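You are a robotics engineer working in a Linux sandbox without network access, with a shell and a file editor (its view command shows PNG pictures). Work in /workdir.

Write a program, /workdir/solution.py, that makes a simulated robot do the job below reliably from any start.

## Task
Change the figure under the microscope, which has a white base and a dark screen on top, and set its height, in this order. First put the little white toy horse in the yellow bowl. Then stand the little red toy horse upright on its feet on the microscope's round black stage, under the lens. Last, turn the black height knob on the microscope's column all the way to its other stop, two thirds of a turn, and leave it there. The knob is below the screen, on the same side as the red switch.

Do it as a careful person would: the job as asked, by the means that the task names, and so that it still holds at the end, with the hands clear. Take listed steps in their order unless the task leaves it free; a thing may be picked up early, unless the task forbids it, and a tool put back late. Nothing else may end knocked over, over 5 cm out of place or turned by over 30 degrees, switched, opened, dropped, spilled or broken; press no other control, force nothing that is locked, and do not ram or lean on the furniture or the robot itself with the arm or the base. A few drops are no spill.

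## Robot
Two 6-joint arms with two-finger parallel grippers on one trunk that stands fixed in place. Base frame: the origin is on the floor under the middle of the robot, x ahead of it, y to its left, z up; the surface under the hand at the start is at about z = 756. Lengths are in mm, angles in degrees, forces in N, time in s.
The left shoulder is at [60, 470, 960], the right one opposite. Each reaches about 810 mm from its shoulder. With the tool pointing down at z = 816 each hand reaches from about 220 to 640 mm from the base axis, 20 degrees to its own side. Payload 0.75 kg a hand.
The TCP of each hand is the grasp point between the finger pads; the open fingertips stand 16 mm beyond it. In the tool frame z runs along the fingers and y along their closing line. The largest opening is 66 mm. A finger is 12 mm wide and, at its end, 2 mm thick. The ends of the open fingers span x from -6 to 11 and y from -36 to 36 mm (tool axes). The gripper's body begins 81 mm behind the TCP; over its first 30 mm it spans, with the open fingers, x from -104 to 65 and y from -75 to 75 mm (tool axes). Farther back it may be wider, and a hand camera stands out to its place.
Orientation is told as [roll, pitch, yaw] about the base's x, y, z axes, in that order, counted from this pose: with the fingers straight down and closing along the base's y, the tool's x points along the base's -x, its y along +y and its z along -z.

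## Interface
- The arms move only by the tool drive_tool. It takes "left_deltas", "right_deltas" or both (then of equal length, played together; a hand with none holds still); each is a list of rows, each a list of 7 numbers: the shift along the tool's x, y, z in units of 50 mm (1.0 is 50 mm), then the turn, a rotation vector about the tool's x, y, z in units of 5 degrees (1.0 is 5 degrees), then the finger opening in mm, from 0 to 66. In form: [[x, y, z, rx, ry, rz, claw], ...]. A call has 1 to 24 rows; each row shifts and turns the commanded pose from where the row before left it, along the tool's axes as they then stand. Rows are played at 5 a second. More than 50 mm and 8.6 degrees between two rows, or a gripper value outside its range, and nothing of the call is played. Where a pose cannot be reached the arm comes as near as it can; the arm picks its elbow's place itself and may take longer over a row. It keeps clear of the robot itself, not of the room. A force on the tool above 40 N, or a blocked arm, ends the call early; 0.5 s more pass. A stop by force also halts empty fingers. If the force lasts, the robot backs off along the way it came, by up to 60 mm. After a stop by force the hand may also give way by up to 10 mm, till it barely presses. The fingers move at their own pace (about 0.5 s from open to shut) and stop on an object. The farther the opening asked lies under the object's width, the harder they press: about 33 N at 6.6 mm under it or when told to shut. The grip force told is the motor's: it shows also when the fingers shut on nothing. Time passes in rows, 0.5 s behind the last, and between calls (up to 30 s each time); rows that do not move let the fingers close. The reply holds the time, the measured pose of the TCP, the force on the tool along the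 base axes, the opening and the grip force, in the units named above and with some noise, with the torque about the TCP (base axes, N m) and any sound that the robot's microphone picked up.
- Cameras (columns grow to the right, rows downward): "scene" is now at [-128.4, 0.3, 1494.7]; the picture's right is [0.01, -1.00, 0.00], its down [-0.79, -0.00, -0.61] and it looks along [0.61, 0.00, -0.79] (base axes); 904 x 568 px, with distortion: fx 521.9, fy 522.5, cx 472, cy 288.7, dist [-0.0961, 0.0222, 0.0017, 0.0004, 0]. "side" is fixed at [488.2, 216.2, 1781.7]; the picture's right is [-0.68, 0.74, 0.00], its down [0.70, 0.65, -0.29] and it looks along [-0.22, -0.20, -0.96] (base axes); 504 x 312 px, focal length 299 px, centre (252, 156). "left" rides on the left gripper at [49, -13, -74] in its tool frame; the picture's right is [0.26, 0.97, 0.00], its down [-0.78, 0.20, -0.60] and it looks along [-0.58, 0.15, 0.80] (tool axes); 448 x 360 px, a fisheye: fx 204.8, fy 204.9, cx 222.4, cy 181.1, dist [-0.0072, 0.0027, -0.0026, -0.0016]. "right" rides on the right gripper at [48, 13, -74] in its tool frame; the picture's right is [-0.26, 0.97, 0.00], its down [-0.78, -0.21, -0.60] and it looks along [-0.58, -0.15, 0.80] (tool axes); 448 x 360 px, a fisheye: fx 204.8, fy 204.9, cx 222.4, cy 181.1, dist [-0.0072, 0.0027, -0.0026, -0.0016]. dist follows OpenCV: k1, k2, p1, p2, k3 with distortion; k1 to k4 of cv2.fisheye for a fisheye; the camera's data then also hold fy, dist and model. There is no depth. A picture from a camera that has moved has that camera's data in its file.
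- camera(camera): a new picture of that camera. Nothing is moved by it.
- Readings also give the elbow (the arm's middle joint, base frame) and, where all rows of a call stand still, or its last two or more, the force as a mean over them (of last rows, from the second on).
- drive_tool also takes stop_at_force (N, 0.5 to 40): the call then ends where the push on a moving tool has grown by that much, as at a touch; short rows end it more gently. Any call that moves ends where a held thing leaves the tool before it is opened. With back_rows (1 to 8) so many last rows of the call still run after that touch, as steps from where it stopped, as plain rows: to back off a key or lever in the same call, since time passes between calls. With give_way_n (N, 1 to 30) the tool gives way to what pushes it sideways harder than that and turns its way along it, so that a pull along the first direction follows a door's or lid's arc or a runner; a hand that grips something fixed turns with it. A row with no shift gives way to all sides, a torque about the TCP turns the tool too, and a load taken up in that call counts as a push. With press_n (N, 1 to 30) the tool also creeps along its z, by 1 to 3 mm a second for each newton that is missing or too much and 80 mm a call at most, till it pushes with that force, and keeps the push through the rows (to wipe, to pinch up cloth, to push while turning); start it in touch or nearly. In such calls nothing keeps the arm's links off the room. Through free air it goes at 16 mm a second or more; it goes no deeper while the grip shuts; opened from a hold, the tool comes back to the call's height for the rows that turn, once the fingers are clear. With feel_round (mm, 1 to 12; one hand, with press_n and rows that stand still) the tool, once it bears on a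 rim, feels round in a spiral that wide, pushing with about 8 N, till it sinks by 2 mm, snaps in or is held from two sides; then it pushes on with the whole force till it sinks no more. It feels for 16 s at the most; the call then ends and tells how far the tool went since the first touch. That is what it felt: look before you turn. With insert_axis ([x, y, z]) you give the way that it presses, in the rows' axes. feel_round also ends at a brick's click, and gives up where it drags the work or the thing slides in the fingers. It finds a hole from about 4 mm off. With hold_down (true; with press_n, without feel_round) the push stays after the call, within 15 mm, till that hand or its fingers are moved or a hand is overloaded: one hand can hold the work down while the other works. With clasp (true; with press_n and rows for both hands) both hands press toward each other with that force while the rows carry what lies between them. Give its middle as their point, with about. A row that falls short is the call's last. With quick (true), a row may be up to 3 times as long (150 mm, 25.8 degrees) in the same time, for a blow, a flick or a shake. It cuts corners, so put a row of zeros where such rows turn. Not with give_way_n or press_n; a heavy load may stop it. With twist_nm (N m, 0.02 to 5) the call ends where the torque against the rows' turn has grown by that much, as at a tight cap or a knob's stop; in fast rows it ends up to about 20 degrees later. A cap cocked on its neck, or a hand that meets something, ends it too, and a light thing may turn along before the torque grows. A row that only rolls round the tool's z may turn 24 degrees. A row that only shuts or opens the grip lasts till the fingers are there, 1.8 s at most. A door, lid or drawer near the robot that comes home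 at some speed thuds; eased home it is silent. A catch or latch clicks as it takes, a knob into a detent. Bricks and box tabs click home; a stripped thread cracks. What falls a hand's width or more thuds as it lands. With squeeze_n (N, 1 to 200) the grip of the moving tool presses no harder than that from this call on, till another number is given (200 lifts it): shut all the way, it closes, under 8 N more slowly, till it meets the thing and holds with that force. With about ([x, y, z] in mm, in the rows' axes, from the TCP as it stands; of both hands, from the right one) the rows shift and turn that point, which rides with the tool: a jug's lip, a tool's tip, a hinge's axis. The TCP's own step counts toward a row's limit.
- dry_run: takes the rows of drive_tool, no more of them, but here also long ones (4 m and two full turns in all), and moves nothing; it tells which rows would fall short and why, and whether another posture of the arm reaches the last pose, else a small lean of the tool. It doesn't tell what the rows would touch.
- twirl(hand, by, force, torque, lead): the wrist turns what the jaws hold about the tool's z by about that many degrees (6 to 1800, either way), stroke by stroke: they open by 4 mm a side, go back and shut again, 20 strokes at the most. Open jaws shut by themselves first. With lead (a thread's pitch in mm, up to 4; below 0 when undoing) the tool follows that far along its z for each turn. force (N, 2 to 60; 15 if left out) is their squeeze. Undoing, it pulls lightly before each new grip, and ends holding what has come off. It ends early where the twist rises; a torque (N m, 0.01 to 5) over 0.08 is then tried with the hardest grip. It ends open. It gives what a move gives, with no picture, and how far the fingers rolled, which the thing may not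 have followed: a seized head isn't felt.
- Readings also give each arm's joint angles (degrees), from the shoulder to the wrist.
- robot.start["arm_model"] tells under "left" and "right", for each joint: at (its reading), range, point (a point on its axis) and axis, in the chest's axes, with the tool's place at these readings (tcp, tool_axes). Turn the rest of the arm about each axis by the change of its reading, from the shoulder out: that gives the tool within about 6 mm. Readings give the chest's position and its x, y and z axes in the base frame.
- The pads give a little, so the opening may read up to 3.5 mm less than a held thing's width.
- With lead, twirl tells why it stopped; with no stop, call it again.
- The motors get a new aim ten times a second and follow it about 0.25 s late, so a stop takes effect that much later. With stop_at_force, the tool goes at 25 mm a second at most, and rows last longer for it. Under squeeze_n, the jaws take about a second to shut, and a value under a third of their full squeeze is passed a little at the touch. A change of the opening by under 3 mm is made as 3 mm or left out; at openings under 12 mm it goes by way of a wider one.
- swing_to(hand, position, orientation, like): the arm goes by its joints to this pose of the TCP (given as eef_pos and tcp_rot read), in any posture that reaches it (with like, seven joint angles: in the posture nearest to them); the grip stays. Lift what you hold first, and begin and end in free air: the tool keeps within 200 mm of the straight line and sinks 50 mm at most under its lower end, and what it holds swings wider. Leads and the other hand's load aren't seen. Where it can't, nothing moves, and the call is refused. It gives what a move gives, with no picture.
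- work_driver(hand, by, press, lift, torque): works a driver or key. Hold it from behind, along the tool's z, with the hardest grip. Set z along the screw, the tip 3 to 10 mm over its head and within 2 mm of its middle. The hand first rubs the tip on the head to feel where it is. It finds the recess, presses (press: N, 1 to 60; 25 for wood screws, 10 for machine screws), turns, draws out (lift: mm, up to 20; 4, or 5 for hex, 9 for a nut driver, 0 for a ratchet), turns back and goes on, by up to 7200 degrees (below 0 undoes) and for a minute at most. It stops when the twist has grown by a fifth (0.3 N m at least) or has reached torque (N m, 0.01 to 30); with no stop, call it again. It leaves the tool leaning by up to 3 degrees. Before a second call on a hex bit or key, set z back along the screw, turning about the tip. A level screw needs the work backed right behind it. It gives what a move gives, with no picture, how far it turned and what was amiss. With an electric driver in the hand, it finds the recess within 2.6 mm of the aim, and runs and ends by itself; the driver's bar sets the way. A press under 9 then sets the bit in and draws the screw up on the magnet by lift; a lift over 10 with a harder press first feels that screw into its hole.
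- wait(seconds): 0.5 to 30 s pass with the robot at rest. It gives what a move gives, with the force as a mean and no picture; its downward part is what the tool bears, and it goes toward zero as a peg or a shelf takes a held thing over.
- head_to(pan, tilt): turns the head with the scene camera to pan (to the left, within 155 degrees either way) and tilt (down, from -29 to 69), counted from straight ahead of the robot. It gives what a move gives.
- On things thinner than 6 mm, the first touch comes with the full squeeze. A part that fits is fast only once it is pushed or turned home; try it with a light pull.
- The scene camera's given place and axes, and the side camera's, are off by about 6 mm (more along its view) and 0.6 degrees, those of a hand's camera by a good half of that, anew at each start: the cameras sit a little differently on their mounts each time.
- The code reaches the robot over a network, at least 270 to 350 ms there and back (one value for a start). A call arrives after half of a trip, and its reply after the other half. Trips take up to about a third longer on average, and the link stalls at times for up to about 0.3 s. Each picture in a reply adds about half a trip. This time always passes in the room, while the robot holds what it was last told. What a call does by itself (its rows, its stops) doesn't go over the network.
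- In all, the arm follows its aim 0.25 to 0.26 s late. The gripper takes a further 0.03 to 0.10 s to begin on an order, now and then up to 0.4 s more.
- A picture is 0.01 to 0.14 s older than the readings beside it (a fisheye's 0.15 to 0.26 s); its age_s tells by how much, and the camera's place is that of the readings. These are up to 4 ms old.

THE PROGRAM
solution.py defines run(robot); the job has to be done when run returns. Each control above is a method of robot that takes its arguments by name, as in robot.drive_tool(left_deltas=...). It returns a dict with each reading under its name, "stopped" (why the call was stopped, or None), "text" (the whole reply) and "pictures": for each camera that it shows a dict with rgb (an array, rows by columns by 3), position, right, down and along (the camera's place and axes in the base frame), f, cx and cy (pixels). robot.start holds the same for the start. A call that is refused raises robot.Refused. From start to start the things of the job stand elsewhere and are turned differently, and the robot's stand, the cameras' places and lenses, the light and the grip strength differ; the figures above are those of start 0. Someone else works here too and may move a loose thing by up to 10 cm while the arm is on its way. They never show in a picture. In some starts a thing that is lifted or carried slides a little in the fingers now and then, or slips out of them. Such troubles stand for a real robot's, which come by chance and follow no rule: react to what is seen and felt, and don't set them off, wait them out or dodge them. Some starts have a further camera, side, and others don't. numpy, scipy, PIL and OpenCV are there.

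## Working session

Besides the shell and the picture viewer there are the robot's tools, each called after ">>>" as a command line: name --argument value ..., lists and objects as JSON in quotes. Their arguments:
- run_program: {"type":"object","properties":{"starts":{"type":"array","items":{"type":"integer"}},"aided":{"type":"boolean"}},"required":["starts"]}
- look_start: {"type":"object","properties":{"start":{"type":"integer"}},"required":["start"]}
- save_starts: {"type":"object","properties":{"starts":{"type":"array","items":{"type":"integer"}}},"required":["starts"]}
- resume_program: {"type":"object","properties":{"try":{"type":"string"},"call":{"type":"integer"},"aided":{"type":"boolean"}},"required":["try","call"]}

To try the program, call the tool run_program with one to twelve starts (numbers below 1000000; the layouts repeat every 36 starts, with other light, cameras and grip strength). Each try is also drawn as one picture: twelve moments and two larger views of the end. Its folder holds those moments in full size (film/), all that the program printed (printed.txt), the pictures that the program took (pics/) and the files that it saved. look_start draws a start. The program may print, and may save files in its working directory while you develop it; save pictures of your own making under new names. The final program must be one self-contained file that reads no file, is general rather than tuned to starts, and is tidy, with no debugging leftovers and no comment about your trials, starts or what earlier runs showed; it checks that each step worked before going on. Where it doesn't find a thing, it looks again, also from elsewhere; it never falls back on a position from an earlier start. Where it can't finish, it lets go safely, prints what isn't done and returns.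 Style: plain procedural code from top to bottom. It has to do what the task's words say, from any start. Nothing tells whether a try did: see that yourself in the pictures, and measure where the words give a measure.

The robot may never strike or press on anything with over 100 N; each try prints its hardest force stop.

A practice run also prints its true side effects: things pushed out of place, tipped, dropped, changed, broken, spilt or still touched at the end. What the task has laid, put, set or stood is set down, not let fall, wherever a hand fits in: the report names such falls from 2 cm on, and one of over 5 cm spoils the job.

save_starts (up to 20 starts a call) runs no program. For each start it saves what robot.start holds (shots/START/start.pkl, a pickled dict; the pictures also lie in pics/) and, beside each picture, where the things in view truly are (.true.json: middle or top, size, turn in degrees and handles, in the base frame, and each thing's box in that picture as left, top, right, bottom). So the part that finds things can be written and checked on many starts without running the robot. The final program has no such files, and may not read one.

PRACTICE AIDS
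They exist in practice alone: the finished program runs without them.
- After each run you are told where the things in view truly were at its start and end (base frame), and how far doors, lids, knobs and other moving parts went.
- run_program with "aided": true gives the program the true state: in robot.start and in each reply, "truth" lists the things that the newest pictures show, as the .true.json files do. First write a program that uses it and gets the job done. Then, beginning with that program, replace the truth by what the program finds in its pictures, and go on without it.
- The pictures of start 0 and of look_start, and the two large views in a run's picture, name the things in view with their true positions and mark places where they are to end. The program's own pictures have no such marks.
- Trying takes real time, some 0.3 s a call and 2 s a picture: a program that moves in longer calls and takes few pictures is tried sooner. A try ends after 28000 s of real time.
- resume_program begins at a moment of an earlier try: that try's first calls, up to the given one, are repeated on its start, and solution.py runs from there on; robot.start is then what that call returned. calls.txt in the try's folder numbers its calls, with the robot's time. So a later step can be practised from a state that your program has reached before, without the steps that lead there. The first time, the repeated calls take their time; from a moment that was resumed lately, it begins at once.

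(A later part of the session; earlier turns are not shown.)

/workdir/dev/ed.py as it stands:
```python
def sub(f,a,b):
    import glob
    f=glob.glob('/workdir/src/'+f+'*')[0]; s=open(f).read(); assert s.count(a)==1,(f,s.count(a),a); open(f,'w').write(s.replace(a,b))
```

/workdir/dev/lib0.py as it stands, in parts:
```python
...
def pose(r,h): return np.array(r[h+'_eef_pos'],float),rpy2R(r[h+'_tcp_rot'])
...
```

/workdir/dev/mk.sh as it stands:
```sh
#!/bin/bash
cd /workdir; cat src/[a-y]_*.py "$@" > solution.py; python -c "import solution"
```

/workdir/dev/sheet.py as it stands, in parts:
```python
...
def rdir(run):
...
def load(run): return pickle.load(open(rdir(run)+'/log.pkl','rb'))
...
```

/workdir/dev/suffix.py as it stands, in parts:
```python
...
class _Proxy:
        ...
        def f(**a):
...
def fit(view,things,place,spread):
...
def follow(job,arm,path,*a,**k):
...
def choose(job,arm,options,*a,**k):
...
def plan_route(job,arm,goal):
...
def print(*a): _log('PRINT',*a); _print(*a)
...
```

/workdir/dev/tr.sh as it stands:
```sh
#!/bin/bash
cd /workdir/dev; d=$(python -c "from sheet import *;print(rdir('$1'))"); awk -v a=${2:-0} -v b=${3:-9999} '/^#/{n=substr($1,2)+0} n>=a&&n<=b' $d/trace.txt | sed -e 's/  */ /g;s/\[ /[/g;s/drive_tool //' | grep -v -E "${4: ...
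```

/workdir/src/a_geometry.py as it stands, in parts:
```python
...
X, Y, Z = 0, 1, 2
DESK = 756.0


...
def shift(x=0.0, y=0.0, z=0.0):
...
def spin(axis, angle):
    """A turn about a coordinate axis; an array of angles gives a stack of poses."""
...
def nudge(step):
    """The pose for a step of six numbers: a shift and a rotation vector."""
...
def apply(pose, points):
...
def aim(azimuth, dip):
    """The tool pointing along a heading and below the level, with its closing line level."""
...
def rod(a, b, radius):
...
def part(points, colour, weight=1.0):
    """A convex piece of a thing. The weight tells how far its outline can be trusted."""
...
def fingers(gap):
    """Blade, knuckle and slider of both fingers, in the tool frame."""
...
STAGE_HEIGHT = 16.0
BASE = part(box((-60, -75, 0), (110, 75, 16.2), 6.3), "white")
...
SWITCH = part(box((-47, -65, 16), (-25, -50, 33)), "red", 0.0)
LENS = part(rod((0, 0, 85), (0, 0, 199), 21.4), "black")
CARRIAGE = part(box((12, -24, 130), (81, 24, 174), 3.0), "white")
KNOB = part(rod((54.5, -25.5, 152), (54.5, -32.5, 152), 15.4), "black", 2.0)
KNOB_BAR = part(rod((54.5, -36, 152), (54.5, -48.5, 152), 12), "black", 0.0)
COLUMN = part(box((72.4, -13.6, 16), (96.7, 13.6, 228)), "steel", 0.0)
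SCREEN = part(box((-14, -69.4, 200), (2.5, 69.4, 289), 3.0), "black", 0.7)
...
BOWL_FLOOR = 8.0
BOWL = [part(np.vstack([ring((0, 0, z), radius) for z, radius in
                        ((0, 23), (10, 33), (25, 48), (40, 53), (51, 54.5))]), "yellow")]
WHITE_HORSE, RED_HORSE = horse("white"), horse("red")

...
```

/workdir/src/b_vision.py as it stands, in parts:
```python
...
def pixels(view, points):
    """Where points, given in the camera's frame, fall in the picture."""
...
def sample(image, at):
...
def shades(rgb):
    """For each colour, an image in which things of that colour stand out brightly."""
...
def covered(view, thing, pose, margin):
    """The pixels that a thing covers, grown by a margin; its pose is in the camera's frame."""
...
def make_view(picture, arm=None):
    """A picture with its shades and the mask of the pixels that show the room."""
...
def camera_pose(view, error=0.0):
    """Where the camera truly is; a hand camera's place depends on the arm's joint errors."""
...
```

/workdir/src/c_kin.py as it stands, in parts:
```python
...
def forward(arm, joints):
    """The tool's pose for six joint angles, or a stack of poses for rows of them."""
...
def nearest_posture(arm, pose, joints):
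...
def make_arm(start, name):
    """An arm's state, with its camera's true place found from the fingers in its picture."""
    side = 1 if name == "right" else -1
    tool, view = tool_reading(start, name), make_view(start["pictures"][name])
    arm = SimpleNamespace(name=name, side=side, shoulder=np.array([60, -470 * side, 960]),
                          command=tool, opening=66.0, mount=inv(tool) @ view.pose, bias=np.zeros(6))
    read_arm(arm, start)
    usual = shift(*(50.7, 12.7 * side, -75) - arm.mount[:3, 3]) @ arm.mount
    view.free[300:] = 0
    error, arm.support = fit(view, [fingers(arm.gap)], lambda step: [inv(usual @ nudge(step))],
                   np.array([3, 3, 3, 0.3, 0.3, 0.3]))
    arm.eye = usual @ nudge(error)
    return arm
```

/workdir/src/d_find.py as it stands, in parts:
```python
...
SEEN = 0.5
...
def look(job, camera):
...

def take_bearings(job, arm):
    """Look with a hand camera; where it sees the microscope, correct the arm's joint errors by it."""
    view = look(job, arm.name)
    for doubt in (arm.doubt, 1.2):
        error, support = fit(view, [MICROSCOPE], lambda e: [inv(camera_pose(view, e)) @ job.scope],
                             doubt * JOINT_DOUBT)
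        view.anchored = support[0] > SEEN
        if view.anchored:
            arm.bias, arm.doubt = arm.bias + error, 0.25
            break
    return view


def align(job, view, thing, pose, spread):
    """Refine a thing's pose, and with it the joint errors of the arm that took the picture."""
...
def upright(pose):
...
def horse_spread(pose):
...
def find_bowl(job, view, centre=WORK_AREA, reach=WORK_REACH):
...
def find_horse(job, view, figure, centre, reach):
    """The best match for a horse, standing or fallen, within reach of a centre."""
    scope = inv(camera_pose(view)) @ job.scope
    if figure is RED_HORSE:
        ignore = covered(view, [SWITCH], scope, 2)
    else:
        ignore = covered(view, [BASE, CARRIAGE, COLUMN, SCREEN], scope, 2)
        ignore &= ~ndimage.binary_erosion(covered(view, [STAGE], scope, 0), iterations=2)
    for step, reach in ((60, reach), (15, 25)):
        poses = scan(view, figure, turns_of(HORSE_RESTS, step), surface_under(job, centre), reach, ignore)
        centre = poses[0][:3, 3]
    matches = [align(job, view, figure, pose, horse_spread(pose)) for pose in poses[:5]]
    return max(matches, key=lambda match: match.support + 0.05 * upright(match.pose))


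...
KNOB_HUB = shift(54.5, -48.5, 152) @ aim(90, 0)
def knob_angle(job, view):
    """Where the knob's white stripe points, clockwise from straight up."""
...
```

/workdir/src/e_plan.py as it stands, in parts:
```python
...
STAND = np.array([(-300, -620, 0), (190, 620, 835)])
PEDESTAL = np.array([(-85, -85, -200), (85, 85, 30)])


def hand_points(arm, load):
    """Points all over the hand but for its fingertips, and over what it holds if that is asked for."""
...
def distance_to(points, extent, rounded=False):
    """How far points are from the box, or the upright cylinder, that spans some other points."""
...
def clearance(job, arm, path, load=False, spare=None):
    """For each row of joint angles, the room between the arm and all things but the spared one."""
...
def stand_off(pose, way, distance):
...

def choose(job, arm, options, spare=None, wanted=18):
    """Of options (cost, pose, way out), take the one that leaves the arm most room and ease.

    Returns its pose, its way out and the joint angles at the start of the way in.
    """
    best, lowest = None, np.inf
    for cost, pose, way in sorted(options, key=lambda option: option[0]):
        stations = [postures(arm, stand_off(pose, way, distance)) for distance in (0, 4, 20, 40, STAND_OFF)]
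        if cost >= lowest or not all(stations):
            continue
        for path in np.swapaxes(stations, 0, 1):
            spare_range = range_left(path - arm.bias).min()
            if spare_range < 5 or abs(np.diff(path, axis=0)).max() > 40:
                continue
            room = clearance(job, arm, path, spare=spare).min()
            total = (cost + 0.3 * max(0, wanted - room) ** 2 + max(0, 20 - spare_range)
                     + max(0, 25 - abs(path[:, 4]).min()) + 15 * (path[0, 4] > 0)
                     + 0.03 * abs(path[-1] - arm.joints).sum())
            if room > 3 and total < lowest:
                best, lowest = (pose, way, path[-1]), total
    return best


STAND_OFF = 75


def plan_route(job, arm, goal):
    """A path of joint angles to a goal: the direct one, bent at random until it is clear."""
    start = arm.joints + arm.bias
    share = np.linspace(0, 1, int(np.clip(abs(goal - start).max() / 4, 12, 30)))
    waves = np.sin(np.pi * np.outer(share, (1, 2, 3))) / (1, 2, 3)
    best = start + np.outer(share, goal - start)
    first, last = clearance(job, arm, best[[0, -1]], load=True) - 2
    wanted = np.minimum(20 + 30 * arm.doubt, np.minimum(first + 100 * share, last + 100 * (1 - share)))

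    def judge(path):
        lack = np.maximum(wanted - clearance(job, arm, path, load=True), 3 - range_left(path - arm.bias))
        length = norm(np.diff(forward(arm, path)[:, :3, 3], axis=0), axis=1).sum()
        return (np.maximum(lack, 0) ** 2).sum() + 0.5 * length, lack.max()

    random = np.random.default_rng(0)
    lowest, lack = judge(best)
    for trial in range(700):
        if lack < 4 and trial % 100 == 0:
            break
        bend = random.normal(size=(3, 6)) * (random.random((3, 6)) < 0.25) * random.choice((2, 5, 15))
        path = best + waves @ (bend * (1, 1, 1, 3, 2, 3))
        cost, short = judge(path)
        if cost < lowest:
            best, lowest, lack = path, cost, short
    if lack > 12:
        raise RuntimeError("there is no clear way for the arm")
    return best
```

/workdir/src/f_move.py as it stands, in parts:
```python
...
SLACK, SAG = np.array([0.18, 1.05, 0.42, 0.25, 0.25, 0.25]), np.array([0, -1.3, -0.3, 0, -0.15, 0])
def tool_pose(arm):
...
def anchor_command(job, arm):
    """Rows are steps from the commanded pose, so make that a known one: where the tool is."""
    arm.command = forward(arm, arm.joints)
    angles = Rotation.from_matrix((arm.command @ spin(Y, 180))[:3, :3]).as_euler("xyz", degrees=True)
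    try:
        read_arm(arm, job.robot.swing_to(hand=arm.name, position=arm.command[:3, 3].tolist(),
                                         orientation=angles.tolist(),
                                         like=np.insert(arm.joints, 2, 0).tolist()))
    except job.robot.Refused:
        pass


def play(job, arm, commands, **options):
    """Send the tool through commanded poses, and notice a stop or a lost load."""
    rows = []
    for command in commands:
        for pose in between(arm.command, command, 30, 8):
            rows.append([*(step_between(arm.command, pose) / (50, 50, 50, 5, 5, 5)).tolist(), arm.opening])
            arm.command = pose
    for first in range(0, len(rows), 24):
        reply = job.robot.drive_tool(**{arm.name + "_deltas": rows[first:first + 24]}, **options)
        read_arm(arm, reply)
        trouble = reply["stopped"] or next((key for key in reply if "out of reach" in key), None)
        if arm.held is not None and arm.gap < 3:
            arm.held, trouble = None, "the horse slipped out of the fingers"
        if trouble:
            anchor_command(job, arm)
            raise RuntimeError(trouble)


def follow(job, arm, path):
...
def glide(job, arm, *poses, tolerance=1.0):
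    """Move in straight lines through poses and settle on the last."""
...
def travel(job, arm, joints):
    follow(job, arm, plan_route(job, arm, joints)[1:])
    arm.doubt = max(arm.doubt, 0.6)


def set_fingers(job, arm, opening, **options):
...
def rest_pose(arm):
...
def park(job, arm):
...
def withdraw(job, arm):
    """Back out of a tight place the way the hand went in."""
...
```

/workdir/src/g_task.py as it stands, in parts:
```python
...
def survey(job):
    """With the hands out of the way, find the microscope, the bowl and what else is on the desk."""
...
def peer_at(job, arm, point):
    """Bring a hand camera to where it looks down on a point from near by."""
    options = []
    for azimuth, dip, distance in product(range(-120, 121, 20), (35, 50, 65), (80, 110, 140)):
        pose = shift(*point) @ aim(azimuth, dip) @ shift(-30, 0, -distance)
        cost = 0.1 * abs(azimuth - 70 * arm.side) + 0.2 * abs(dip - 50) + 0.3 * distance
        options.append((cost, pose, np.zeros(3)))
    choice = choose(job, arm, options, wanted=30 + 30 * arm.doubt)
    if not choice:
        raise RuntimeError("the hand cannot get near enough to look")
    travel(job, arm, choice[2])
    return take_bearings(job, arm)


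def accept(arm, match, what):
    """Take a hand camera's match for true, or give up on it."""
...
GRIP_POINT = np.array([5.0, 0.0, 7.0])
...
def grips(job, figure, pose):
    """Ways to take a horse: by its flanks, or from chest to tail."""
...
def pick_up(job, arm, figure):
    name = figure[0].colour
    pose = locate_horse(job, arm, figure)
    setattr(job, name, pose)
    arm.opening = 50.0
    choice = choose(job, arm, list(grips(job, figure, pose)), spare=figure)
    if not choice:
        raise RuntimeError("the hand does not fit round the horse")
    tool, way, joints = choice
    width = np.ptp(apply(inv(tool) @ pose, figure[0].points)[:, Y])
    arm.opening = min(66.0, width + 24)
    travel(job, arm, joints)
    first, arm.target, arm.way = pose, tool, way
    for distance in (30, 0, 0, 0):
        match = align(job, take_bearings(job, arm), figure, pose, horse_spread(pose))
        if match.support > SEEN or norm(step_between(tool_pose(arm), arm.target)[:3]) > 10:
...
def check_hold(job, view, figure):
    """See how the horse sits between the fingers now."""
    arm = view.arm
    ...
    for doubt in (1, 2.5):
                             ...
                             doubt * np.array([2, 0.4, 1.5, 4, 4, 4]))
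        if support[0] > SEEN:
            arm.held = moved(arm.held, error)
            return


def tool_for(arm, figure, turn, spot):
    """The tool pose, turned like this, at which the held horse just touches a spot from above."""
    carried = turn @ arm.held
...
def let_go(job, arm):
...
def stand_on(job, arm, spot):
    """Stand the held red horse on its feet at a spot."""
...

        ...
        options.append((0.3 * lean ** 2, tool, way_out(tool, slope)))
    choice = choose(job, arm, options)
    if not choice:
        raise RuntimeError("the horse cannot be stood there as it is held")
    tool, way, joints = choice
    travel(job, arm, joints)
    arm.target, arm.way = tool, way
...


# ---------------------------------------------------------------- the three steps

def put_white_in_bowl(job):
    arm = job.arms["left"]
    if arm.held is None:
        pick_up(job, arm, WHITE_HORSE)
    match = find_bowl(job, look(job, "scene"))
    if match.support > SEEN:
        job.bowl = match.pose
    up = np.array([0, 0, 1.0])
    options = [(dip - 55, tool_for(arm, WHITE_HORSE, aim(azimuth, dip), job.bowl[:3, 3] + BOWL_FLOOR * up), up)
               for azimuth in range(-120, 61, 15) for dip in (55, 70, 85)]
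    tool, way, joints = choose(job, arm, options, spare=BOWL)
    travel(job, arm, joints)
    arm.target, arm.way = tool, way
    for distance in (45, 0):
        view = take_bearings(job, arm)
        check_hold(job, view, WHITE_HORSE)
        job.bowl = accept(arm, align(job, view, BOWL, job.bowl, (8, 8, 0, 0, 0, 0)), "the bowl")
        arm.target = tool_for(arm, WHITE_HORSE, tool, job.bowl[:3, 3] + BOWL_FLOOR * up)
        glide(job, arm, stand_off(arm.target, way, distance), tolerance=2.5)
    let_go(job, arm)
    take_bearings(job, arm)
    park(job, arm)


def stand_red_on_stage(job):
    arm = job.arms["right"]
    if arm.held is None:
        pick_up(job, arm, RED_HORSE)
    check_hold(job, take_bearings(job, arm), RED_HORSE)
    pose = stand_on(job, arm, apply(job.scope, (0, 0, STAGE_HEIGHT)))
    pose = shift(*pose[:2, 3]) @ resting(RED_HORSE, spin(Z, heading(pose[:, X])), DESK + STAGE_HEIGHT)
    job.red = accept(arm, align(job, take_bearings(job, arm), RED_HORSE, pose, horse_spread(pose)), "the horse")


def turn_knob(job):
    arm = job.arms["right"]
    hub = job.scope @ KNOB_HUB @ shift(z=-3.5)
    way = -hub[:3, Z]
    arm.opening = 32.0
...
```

View /workdir/pics/m.png

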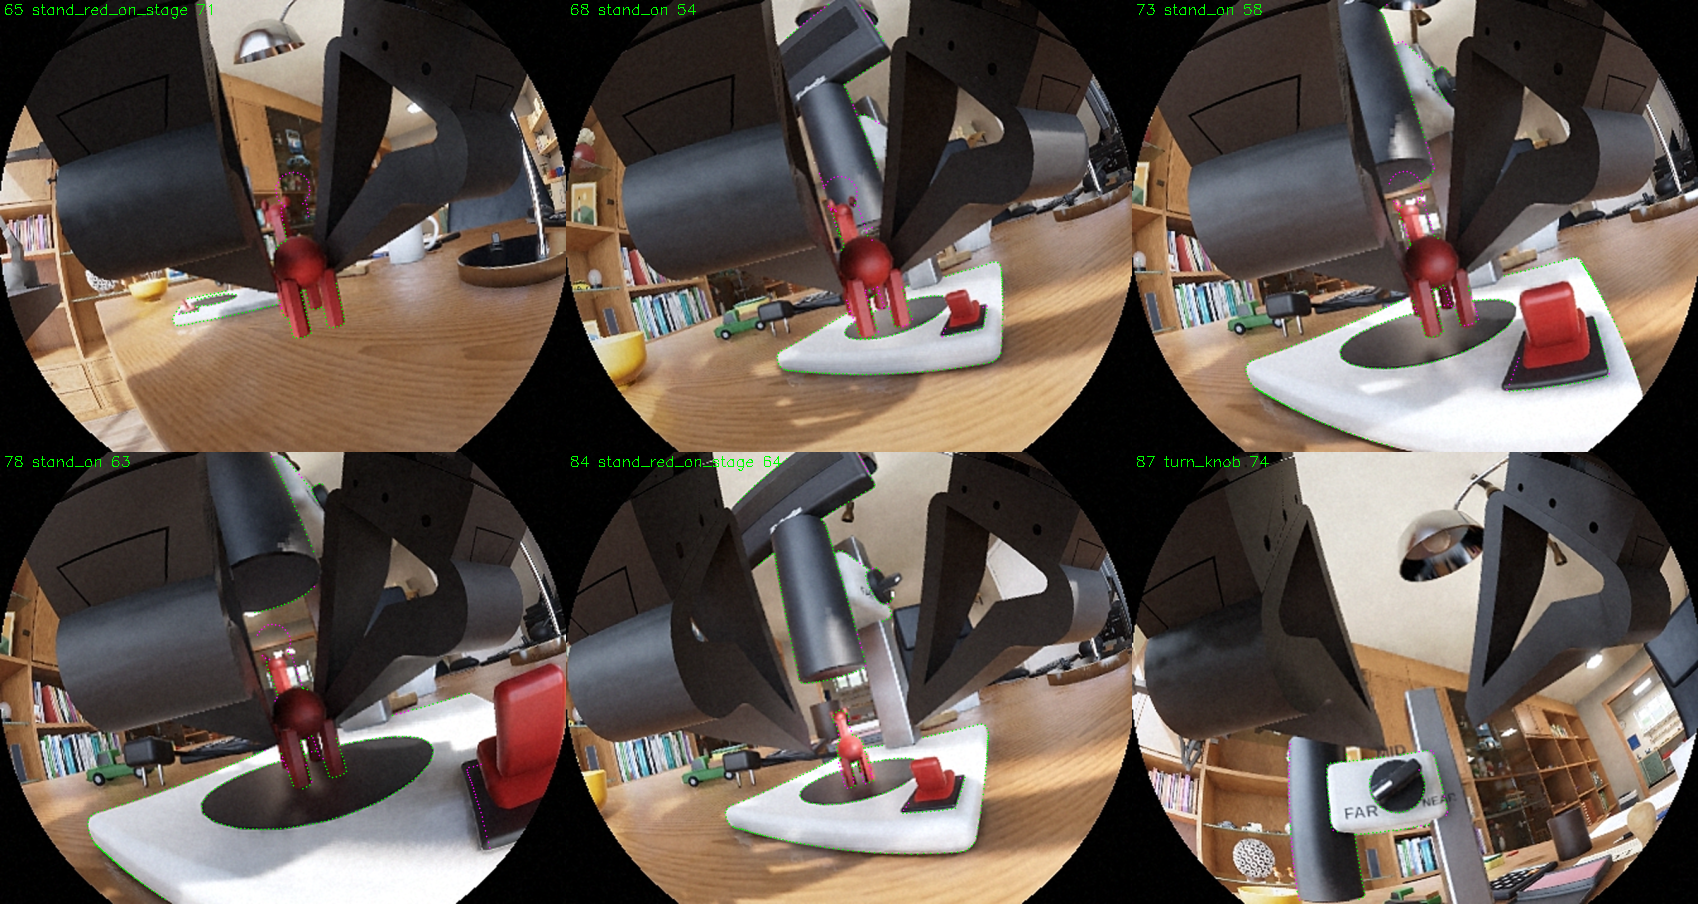

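```bash
cd /workdir/dev; cat > u6.py <<'E'
from dv import *
d=rdir('11'); L=load('11'); F=pickle.load(open(d+'/fits.pkl','rb'))
P={c['n']:(t,k,c) for t,r in L[1:] for k,c in r.get('pictures',{}).items()}
g=np.stack(np.meshgrid(np.arange(-60,-15,1.),np.arange(-75,-40,1.),np.arange(17,50,1.),indexing='ij'),-1)
acc=np.zeros(g.shape[:3]);cnt=np.zeros(g.shape[:3])
for n,(t,k,c) in P.items():
    if k=='scene': continue
    fs=[f for f in F if f['n']==n and f['names'][0]=='MICROSCOPE' and f['support'][0]>.7]
    if not fs: continue
    v=make_view(c); pose=fs[-1]['poses'][0]; pts=apply(pose,g); at=pixels(v,pts)
    r=sample(v.shades['red'],at)>.4
    core=r[22:26,15:19,8:12].mean()
    print(n,k,round(core,2),inv(pose)[:3,3])
    if core>.9:
        ok=sample(v.free,at)>.9; acc+=r&ok; cnt+=ok
h=(acc>=cnt-1)&(cnt>3)
for z in range(0,33,2):
    p=g[:,:,z][h[:,:,z]]
    if len(p): print(17+z,p.min(0)[:2],p.max(0)[:2])
E
python u6.py
```

```text
10 left 1.0 [-153.7  -31.1  129.3]
13 left 0.95 [-125.8   83.4   89. ]
15 left 0.94 [-96.8  62.3  63.7]
20 left 0.97 [-78.9  49.1  38.3]
25 left 0.95 [-80.2  50.2  37.8]
47 right 0.0 [  18.1 -411.4  135.1]
49 right 0.0 [  14.2 -433.6   85.4]
53 right 0.0 [  17.7 -399.9   53.1]
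58 right 0.0 [  20.5 -379.9   28.1]
65 right 0.0 [  20.1 -432.7   88.2]
68 right 1.0 [-163.4  -87.4   67.1]
73 right 1.0 [-94.4 -62.   47.8]
75 right 1.0 [-78.6 -46.1  43.9]
78 right 1.0 [-76.5 -41.9  39.4]
84 right 1.0 [-133.9  -89.    60.5]
87 right 0.0 [  53.1 -176.1  115.5]
89 right 0.0 [  98.9 -150.5  158.3]
94 right 0.0 [ 100.  -125.5  163.2]
96 right 0.0 [ 100.6 -125.2  162. ]
99 right 0.73 [  86.4 -125.5  118.4]
103 right 0.0 [   9.  -126.   141.8]
105 right 0.06 [  15.2 -125.1  176.5]
107 right 1.0 [  20.  -125.   182.9]
109 right 1.0 [  22.8 -125.1  185.9]
111 right 1.0 [  24.5 -125.   187.1]
113 right 1.0 [  26.9 -125.2  188.6]
17 [-42. -60.] [-28. -52.]
19 [-45. -61.] [-27. -49.]
21 [-43. -61.] [-27. -50.]
23 [-41. -62.] [-28. -51.]
25 [-40. -63.] [-34. -52.]
27 [-41. -61.] [-35. -52.]
29 [-41. -61.] [-35. -52.]
31 [-41. -61.] [-37. -53.]
33 [-40. -60.] [-39. -54.]
```

```bash
cd /workdir/dev; cat > u7.py <<'E'
from dv import *
arm=SimpleNamespace(opening=41.,held=None)
hp=hand_points(arm,False)
names=dict(BASE=BASE,SWITCH=SWITCH,LENS=LENS,CARR=CARRIAGE,KNOB=KNOB_BAR,COL=COLUMN,SCR=SCREEN)
for dip in (22,25,28,31,34):
    row=[]
    for az in range(-110,101,15):
        tool=shift(z=16+20.4)@aim(az+29.6,dip)@shift(*-GRIP_POINT)
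        p=apply(tool,hp); r={k:distance_to(p,v.points,v is LENS).min() for k,v in names.items()}; r['DESK']=p[:,2].min()
        k=min(r,key=r.get); row.append(f'{az}:{k[:2]}{r[k]:.0f}')
    print(dip,' '.join(row))
E
python u7.py
```

```text
22 -110:BA9 -95:BA2 -80:BA2 -65:BA2 -50:DE14 -35:SW12 -20:SW1 -5:SW1 10:BA2 25:BA2 40:BA2 55:SW3 70:SW1 85:BA2 100:KN-2
25 -110:SC6 -95:SC6 -80:BA6 -65:BA7 -50:BA15 -35:SW13 -20:SW4 -5:SW4 10:SW6 25:BA7 40:SW6 55:SW6 70:SW4 85:KN3 100:KN-4
28 -110:SC3 -95:SC3 -80:SC5 -65:BA11 -50:LE15 -35:SW14 -20:SW6 -5:SW6 10:SW8 25:SC3 40:SC3 55:SC3 70:SC3 85:KN-0 100:CO-6
31 -110:SC0 -95:SC0 -80:SC0 -65:SC11 -50:LE12 -35:LE12 -20:SW9 -5:SW9 10:SC8 25:SC0 40:SC0 55:SC0 70:SC0 85:SC0 100:CO-8
34 -110:SC-2 -95:SC-2 -80:SC-2 -65:LE4 -50:LE4 -35:LE4 -20:LE4 -5:LE4 10:SC1 25:SC-2 40:SC-2 55:SC-2 70:SC-2 85:SC-2 100:CO-9
```

```bash
cd /workdir; dev/tr.sh 11 97 116 'miss|fit|truth \[|camera' | cut -c1-130; python - <<'E'
import json,glob
s=set()
for f in glob.glob('/workdir/shots/*/pics/*.true.json'):
    for t in json.load(open(f))['things']:
        if 'dial' in t['name']: s.add((t['now'],tuple(t['shut_open'])))
print(s)
E
git -C /workdir status 2>&1 | head -2; cp -r src dev/src_v1
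```

```text
#97 set_fingers<turn_knob 2 t 235.0 [527.7, -98.5, 891.9] q [28 41 103 -39 -56 -101] F [-2 0 0] Mz 0.13 gap 7.8 26.8 {'left_mean f
#98 turn_knob 8 t 237.6 [527.6, -98.5, 890.4] q [28 41 103 -40 -55 -42] F [-1 -1 1] Mz -0.06 gap 7.8 27.0 
 truth dial 58.7
#100 turn_knob 8 t 241.1 [526.7, -97.7, 889.6] q [28 41 103 -40 -55 18] F [-2 -1 1] Mz 0.02 gap 7.8 27.0 
 truth dial 118.6
#102 turn_knob 8 t 244.5 [525.5, -97.0, 889.9] q [28 41 103 -40 -55 78] F [-1 -1 1] Mz -0.15 gap 7.8 26.8 
 truth dial 178.6
#104 turn_knob 6 t 247.6 [525.4, -96.9, 891.5] q [28 41 103 -40 -56 123] F [-3 1 0] Mz -0.12 gap 7.8 27.3 
 truth dial 223.6
#106 turn_knob 2 t 249.9 [525.5, -97.0, 891.8] q [28 41 103 -40 -56 133] F [-2 0 1] Mz -0.12 gap 7.8 26.4 
 truth dial 233.5
#108 turn_knob 1 t 252.1 [525.5, -97.0, 891.9] q [28 41 103 -40 -56 138] F [0 2 0] Mz -0.06 gap 7.8 26.6 
 truth dial 238.6
#110 turn_knob 1 t 254.2 [525.5, -97.0, 891.9] q [28 41 103 -40 -56 141] F [-6 -3 0] Mz -0.46 gap 7.8 26.7 
 truth dial 240.0
#112 turn_knob 1 t 256.4 [525.6, -97.1, 891.7] q [28 41 103 -40 -56 144] F [-3 -3 0] Mz -0.63 gap 8.6 29.9 
 truth dial 240.0
#114 set_fingers<turn_knob 2 t 258.9 [526.3, -97.1, 891.1] q [28 41 103 -40 -56 146] F [-3 -2 -1] Mz -0.07 gap 31.7 0.0 {'left_mea
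#115 glide<withdraw<turn_knob 5 t 260.9 [526.6, -97.7, 894.2] q [28 40 103 -40 -55 147] F [2 -1 -4] Mz -0.06 gap 31.7 0.0 
#116 glide<withdraw<turn_knob 12 t 264.1 [491.7, -162.3, 894.7] q [22 34 117 -45 -64 144] F [7 2 -6] Mz -0.04 gap 31.7 0.1 
{(0.0, (0.0, 240.0))}
bash: line 125: git: command not found
```

```bash
cd /workdir/dev; ./tr.sh 11 0 200 'miss|fit|truth' | grep camera | awk '{print $1,$3,$4}' | sed -n '1,14p;28,40p' | cut -c1-70; python show.py 11 "[6,10,20,33,36,39,45,47,122]"
```

```text
#6 scene survey
#7 scene locate_horse<pick_up<put_white_in_bowl
#10 left take_bearings<peer_at<locate_horse
#13 left take_bearings<pick_up<put_white_in_bowl
#15 left take_bearings<pick_up<put_white_in_bowl
#20 left take_bearings<pick_up<put_white_in_bowl
#25 left take_bearings<pick_up<put_white_in_bowl
#30 scene put_white_in_bowl
#32 left take_bearings<put_white_in_bowl
#34 left take_bearings<put_white_in_bowl
#41 left take_bearings<put_white_in_bowl
#44 scene locate_horse<pick_up<stand_red_on_stage
#47 right take_bearings<peer_at<locate_horse
#49 right take_bearings<pick_up<stand_red_on_stage
#99 right take_bearings<turn_knob
#101 right take_bearings<turn_knob
#103 right take_bearings<turn_knob
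#105 right take_bearings<turn_knob
#107 right take_bearings<turn_knob
#109 right take_bearings<turn_knob
#111 right take_bearings<turn_knob
#113 right take_bearings<turn_knob
#118 right take_bearings<turn_knob
#122 scene survey
```

```bash
cd /workdir/dev; python show.py 11 "[6,10,20,32,34,41,44,47,122]"
```

```text
(no output)
```

View /workdir/pics/m.png

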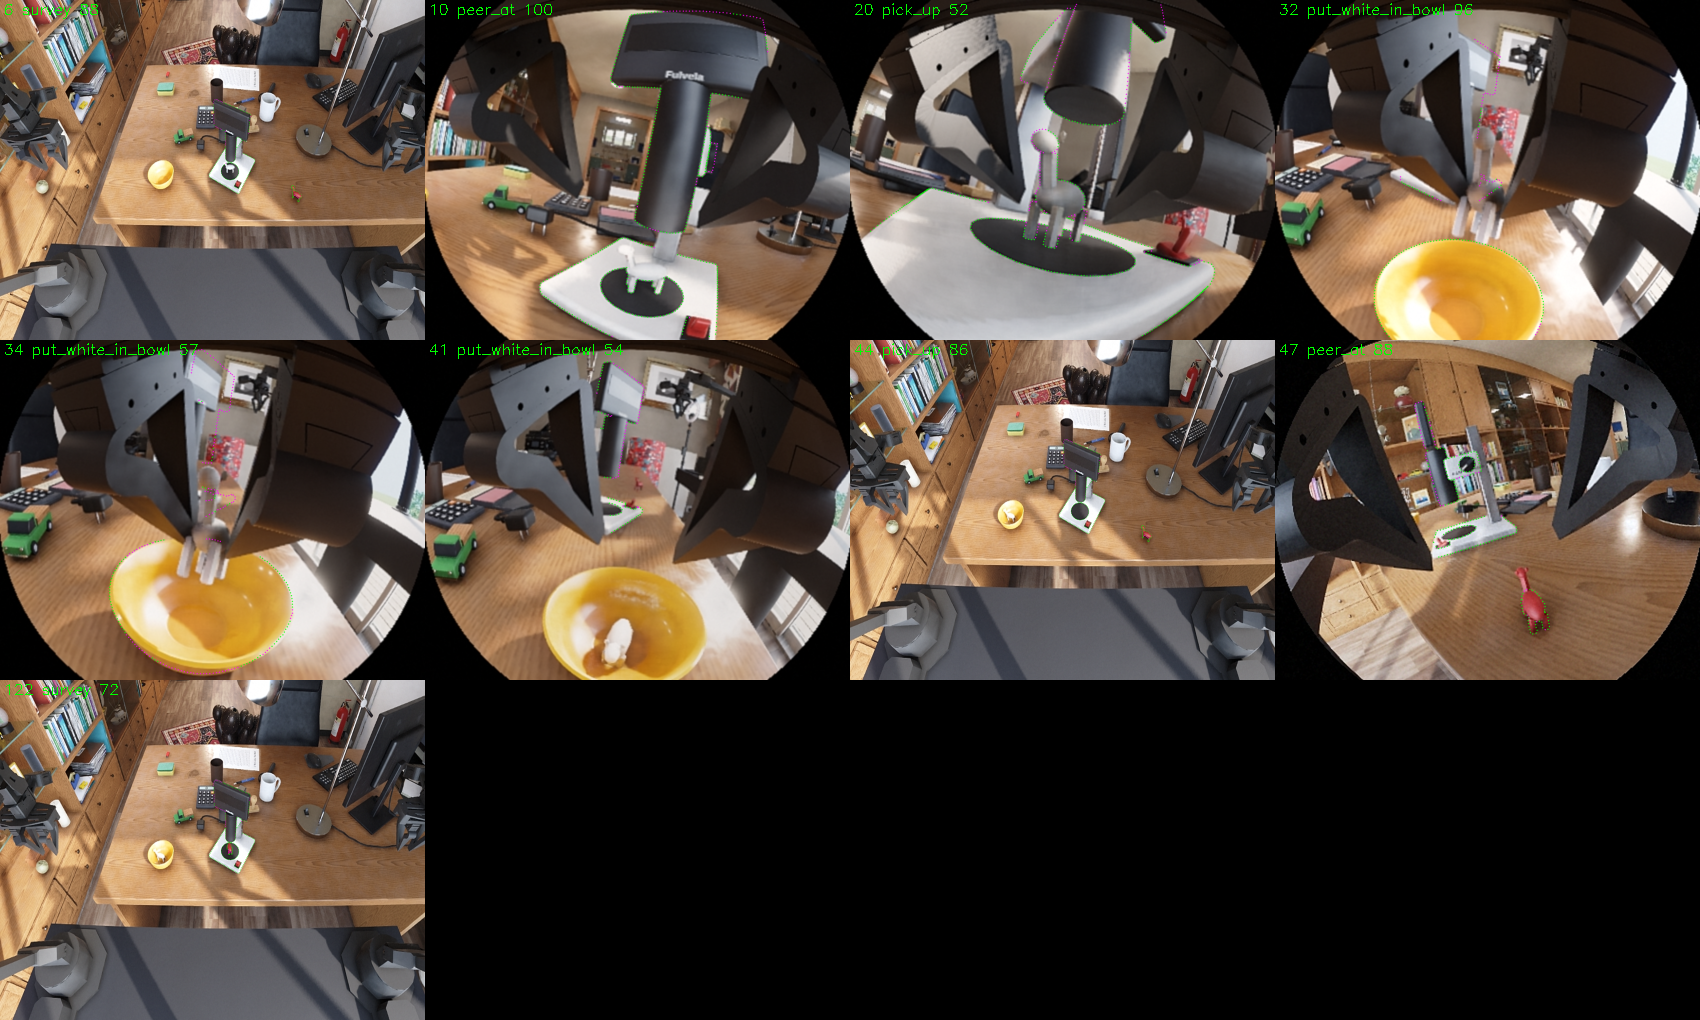

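```bash
cd /workdir/dev; cat > e1.py <<'E'
from ed import sub
sub('c','''    error, arm.support = fit(view, [fingers(arm.gap)], lambda step: [inv(usual @ nudge(step))],
                   np.array([3, 3, 3, 0.3, 0.3, 0.3]))''','''    error, _ = fit(view, [fingers(arm.gap)], lambda step: [inv(usual @ nudge(step))],
                   np.array([3, 3, 3, 0.3, 0.3, 0.3]))''')
sub('d','''def take_bearings(job, arm):
    """Look with a hand camera; where it sees the microscope, correct the arm's joint errors by it."""''','''def take_bearings(job, arm, needed=False):
    """Look with a hand camera; where it sees the microscope, correct the arm's joint errors by it."""''')
sub('d','''        view.anchored = support[0] > SEEN
        if view.anchored:
            arm.bias, arm.doubt = arm.bias + error, 0.25
            break
    return view
''','''        if support[0] > SEEN:
            arm.bias, arm.doubt = arm.bias + error, 0.25
            return view
    if needed:
        raise RuntimeError("the microscope is not where it was expected")
    return view
''')
sub('d','''    matches = [align(job, view, figure, pose, horse_spread(pose)) for pose in poses[:5]]
    return max(matches, key=lambda match: match.support + 0.05 * upright(match.pose))
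''','''    poses = poses[:5] + [pose @ spin(Z, 180) for pose in poses[:3] if abs(pose[Z, X]) < 0.5]
    matches = [align(job, view, figure, pose, horse_spread(pose)) for pose in poses]
    return max(matches, key=lambda match: match.support + 0.05 * upright(match.pose))


def white_in_bowl(job, view):
    """Whether a pale patch of about a horse's size shows in the bowl."""
    bowl = inv(camera_pose(view)) @ job.bowl
    pale = covered(view, BOWL_INSIDE, bowl, 0) & (view.free > 0) & (view.shades["yellow"] < 0.4)
    return pale.sum() > 0.4 * covered(view, WHITE_HORSE, bowl @ shift(z=28), 0).sum()
''')
sub('a','''WHITE_HORSE, RED_HORSE = horse''','''BOWL_INSIDE = [part(rod((0, 0, BOWL_FLOOR), (0, 0, 35), 28), "yellow")]
WHITE_HORSE, RED_HORSE = horse''')
sub('e','''STAND_OFF = 75


''','')
sub('e','''PEDESTAL = np.array([(-85, -85, -200), (85, 85, 30)])
''','''PEDESTAL = np.array([(-85, -85, -200), (85, 85, 30)])
STAND_OFF = 75
''')
sub('e','''        length = norm(np.diff(forward(arm, path)[:, :3, 3], axis=0), axis=1).sum()
        return (np.maximum(lack, 0) ** 2).sum() + 0.5 * length, lack.max()
''','''        track = forward(arm, path)[:, :3, 3]
        cost = (np.maximum(lack, 0) ** 2).sum() + 0.5 * norm(np.diff(track, axis=0), axis=1).sum()
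        if arm.held is not None:
            toward_edge = track[[0, -1], X].min() - track[:, X].min()
            cost += toward_edge ** 2 + 2 * track[:, Z].max()
        return cost, lack.max()
''')
sub('e','''        if lack < 4 and trial % 100 == 0:''','''        if lack < 4 and trial % 100 == 99 * (arm.held is not None):''')
sub('f','''    follow(job, arm, plan_route(job, arm, joints)[1:])
    arm.doubt = max(arm.doubt, 0.6)
''','''    """Go round things to joint angles; on a way that ends in a tight place, take bearings before it."""
    path = plan_route(job, arm, joints)
    halt = np.flatnonzero(clearance(job, arm, path, load=True) > 35).max(initial=0)
    if len(path) / 3 < halt < len(path) - 1:
        follow(job, arm, path[1:halt + 1])
        arm.doubt = max(arm.doubt, 0.6)
        take_bearings(job, arm)
        path = plan_route(job, arm, joints)
    follow(job, arm, path[1:])
    arm.doubt = max(arm.doubt, 0.6)
''')
sub('f','''    arm.command = forward(arm, arm.joints)
''','''    arm.command = forward(arm, arm.joints + arm.sag)
''')
s=open('/workdir/src/g_task.py').read()
i=s.index('# ---------------------------------------------------------------- the three steps')
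open('/workdir/src/g_task.py','w').write(s[:i])
open('/workdir/src/h_steps.py','w').write('''# ---------------------------------------------------------------- the three steps

KNOB_STOP = 120
ATTEMPTS = 6


def put_white_in_bowl(job):
    arm = job.arms["left"]
    if arm.held is None:
        pick_up(job, arm, WHITE_HORSE)
    match = find_bowl(job, look(job, "scene"))
    if match.support > SEEN:
        job.bowl = match.pose
    floor = apply(job.bowl, (0, 0, BOWL_FLOOR))
    options = [(dip - 55, tool_for(arm, WHITE_HORSE, aim(azimuth, dip), floor), UP)
               for azimuth in range(-120, 61, 15) for dip in (55, 70, 85)]
    tool, way, joints = choose(job, arm, options, "the bowl", spare=BOWL)
    travel(job, arm, joints)
    arm.target, arm.way = tool, way
    for distance in (45, 0):
        view = take_bearings(job, arm)
        check_hold(job, view, WHITE_HORSE)
        job.bowl = accept(arm, align(job, view, BOWL, job.bowl, (8, 8, 0, 0, 0, 0)), "the bowl")
        arm.target = tool_for(arm, WHITE_HORSE, tool, apply(job.bowl, (0, 0, BOWL_FLOOR)))
        glide(job, arm, stand_off(arm.target, way, distance), tolerance=2.5)
    let_go(job, arm)
    if not white_in_bowl(job, take_bearings(job, arm)):
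        raise RuntimeError("the white horse does not show in the bowl")
    park(job, arm)


def stand_red_on_stage(job):
    arm = job.arms["right"]
    if arm.held is None:
        pick_up(job, arm, RED_HORSE)
    check_hold(job, take_bearings(job, arm), RED_HORSE)
    stage = apply(job.scope, (0, 0, STAGE_HEIGHT))
    stand_on(job, arm, stage)
    match = find_horse(job, take_bearings(job, arm, needed=True), RED_HORSE, stage, 30)
    job.red = accept(arm, match, "the red horse")
    if not stands_on_stage(job, job.red):
        raise RuntimeError("the red horse does not stand in the middle of the stage")


def stands_on_stage(job, pose):
    return upright(pose) and norm((pose - job.scope)[:2, 3]) < 14


def roll_torque(arm, reply):
    return np.dot(reply[arm.name + "_moment"], tool_pose(arm)[:3, Z])


def turn_knob(job):
    arm = job.arms["right"]
    hub = job.scope @ KNOB_HUB @ shift(z=-3.5)
    way = -hub[:3, Z]
    arm.opening = 32.0
    travel(job, arm, nearest_posture(arm, stand_off(hub, way, 50), np.array([0, 0, 0, 0, -60, 0])))
    angle = knob_angle(job, take_bearings(job, arm, needed=True))
    if job.knob_sense is None:
        if abs(abs(angle) - KNOB_STOP) > 20:
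            raise RuntimeError("the knob's pointer is not seen at a stop")
        job.knob_sense = -np.sign(angle)
    arm.target, arm.way = hub @ spin(Z, angle), way
    for distance in (25, 0, 0):
        glide(job, arm, arm.target @ shift(z=-distance), tolerance=3 if distance else 1.5)
        take_bearings(job, arm, needed=True)
    set_fingers(job, arm, 0, squeeze_n=25)
    if not 3 < arm.gap < 14:
        raise RuntimeError("the fingers missed the knob")
    sense = job.knob_sense
    roll = max(0, KNOB_STOP - sense * angle - 4)
    free = roll_torque(arm, play(job, arm, arm.command @ spin(Z, sense * np.linspace(0, roll, 24))))
    for _ in range(5):
        if sense * (free - roll_torque(arm, play(job, arm, [arm.command @ spin(Z, 3 * sense)]))) > 0.25:
            break
    set_fingers(job, arm, 32)
    withdraw(job, arm)
    glide(job, arm, stand_off(hub, way, 50), tolerance=8)
    if sense * knob_angle(job, take_bearings(job, arm, needed=True)) < KNOB_STOP - 4:
        raise RuntimeError("the knob is short of its stop")
    park(job, arm)


def recover(job):
    """After a mishap, back the hands out and see anew where everything is."""
    for arm in job.arms.values():
        if arm.held is None and arm.opening < 30:
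            set_fingers(job, arm, 36)
        withdraw(job, arm)
        if arm.held is None:
            park(job, arm)
    survey(job)


def persist(job, step):
    """Try a step till it has worked, and tell whether it did."""
    for attempt in range(ATTEMPTS):
        try:
            if attempt:
                recover(job)
            step(job)
            return True
        except (RuntimeError, job.robot.Refused) as trouble:
            print(f"{step.__name__}: {trouble}")
    return False


def run(robot):
    job = SimpleNamespace(robot=robot, scope=None, bowl=None, white=None, red=None, knob_sense=None,
                          arms={name: make_arm(robot.start, name) for name in ("left", "right")})
    for arm in job.arms.values():
        arm.sag, arm.slack, arm.held, arm.way, arm.doubt = SAG, SLACK, None, None, 1.0
        play(job, arm, [rest_pose(arm)])
        anchor_command(job, arm)
    survey(job)
    for step in (put_white_in_bowl, stand_red_on_stage, turn_knob):
        if not persist(job, step):
            print("Not done", step.__name__)
            return
    survey(job)
    print("Done")
''')
sub('a','''DESK = 756.0
''','''UP = np.array([0.0, 0.0, 1.0])
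DESK = 756.0
''')
sub('f','''            raise RuntimeError(trouble)
''','''            raise RuntimeError(trouble)
    return reply
''')
sub('e','def choose(job, arm, options, spare=None, wanted=18):','def choose(job, arm, options, what, spare=None, wanted=18):')
sub('e','''                best, lowest = (pose, way, path[-1]), total
    return best''','''                best, lowest = (pose, way, path[-1]), total
    if not best:
        raise RuntimeError("the hand cannot get to " + what)
    return best''')
sub('g','''    choice = choose(job, arm, options, wanted=30 + 30 * arm.doubt)
    if not choice:
        raise RuntimeError("the hand cannot get near enough to look")
    travel(job, arm, choice[2])
''','''    travel(job, arm, choose(job, arm, options, "a place to look from", wanted=30 + 30 * arm.doubt)[2])
''')
sub('g','''    choice = choose(job, arm, list(grips(job, figure, pose)), spare=figure)
    if not choice:
        raise RuntimeError("the hand does not fit round the horse")
    tool, way, joints = choice
''','''    tool, way, joints = choose(job, arm, list(grips(job, figure, pose)), "the horse", spare=figure)
''')
sub('g','''    choice = choose(job, arm, options)
    if not choice:
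        raise RuntimeError("the horse cannot be stood there as it is held")
    tool, way, joints = choice
''','''    tool, way, joints = choose(job, arm, options, "the horse's place")
''')
E
python e1.py; sed -i 's/^    else: _log(.    choose none.)$//' suffix.py; ./mk.sh dev/suffix.py
```

```text
(no output)
```

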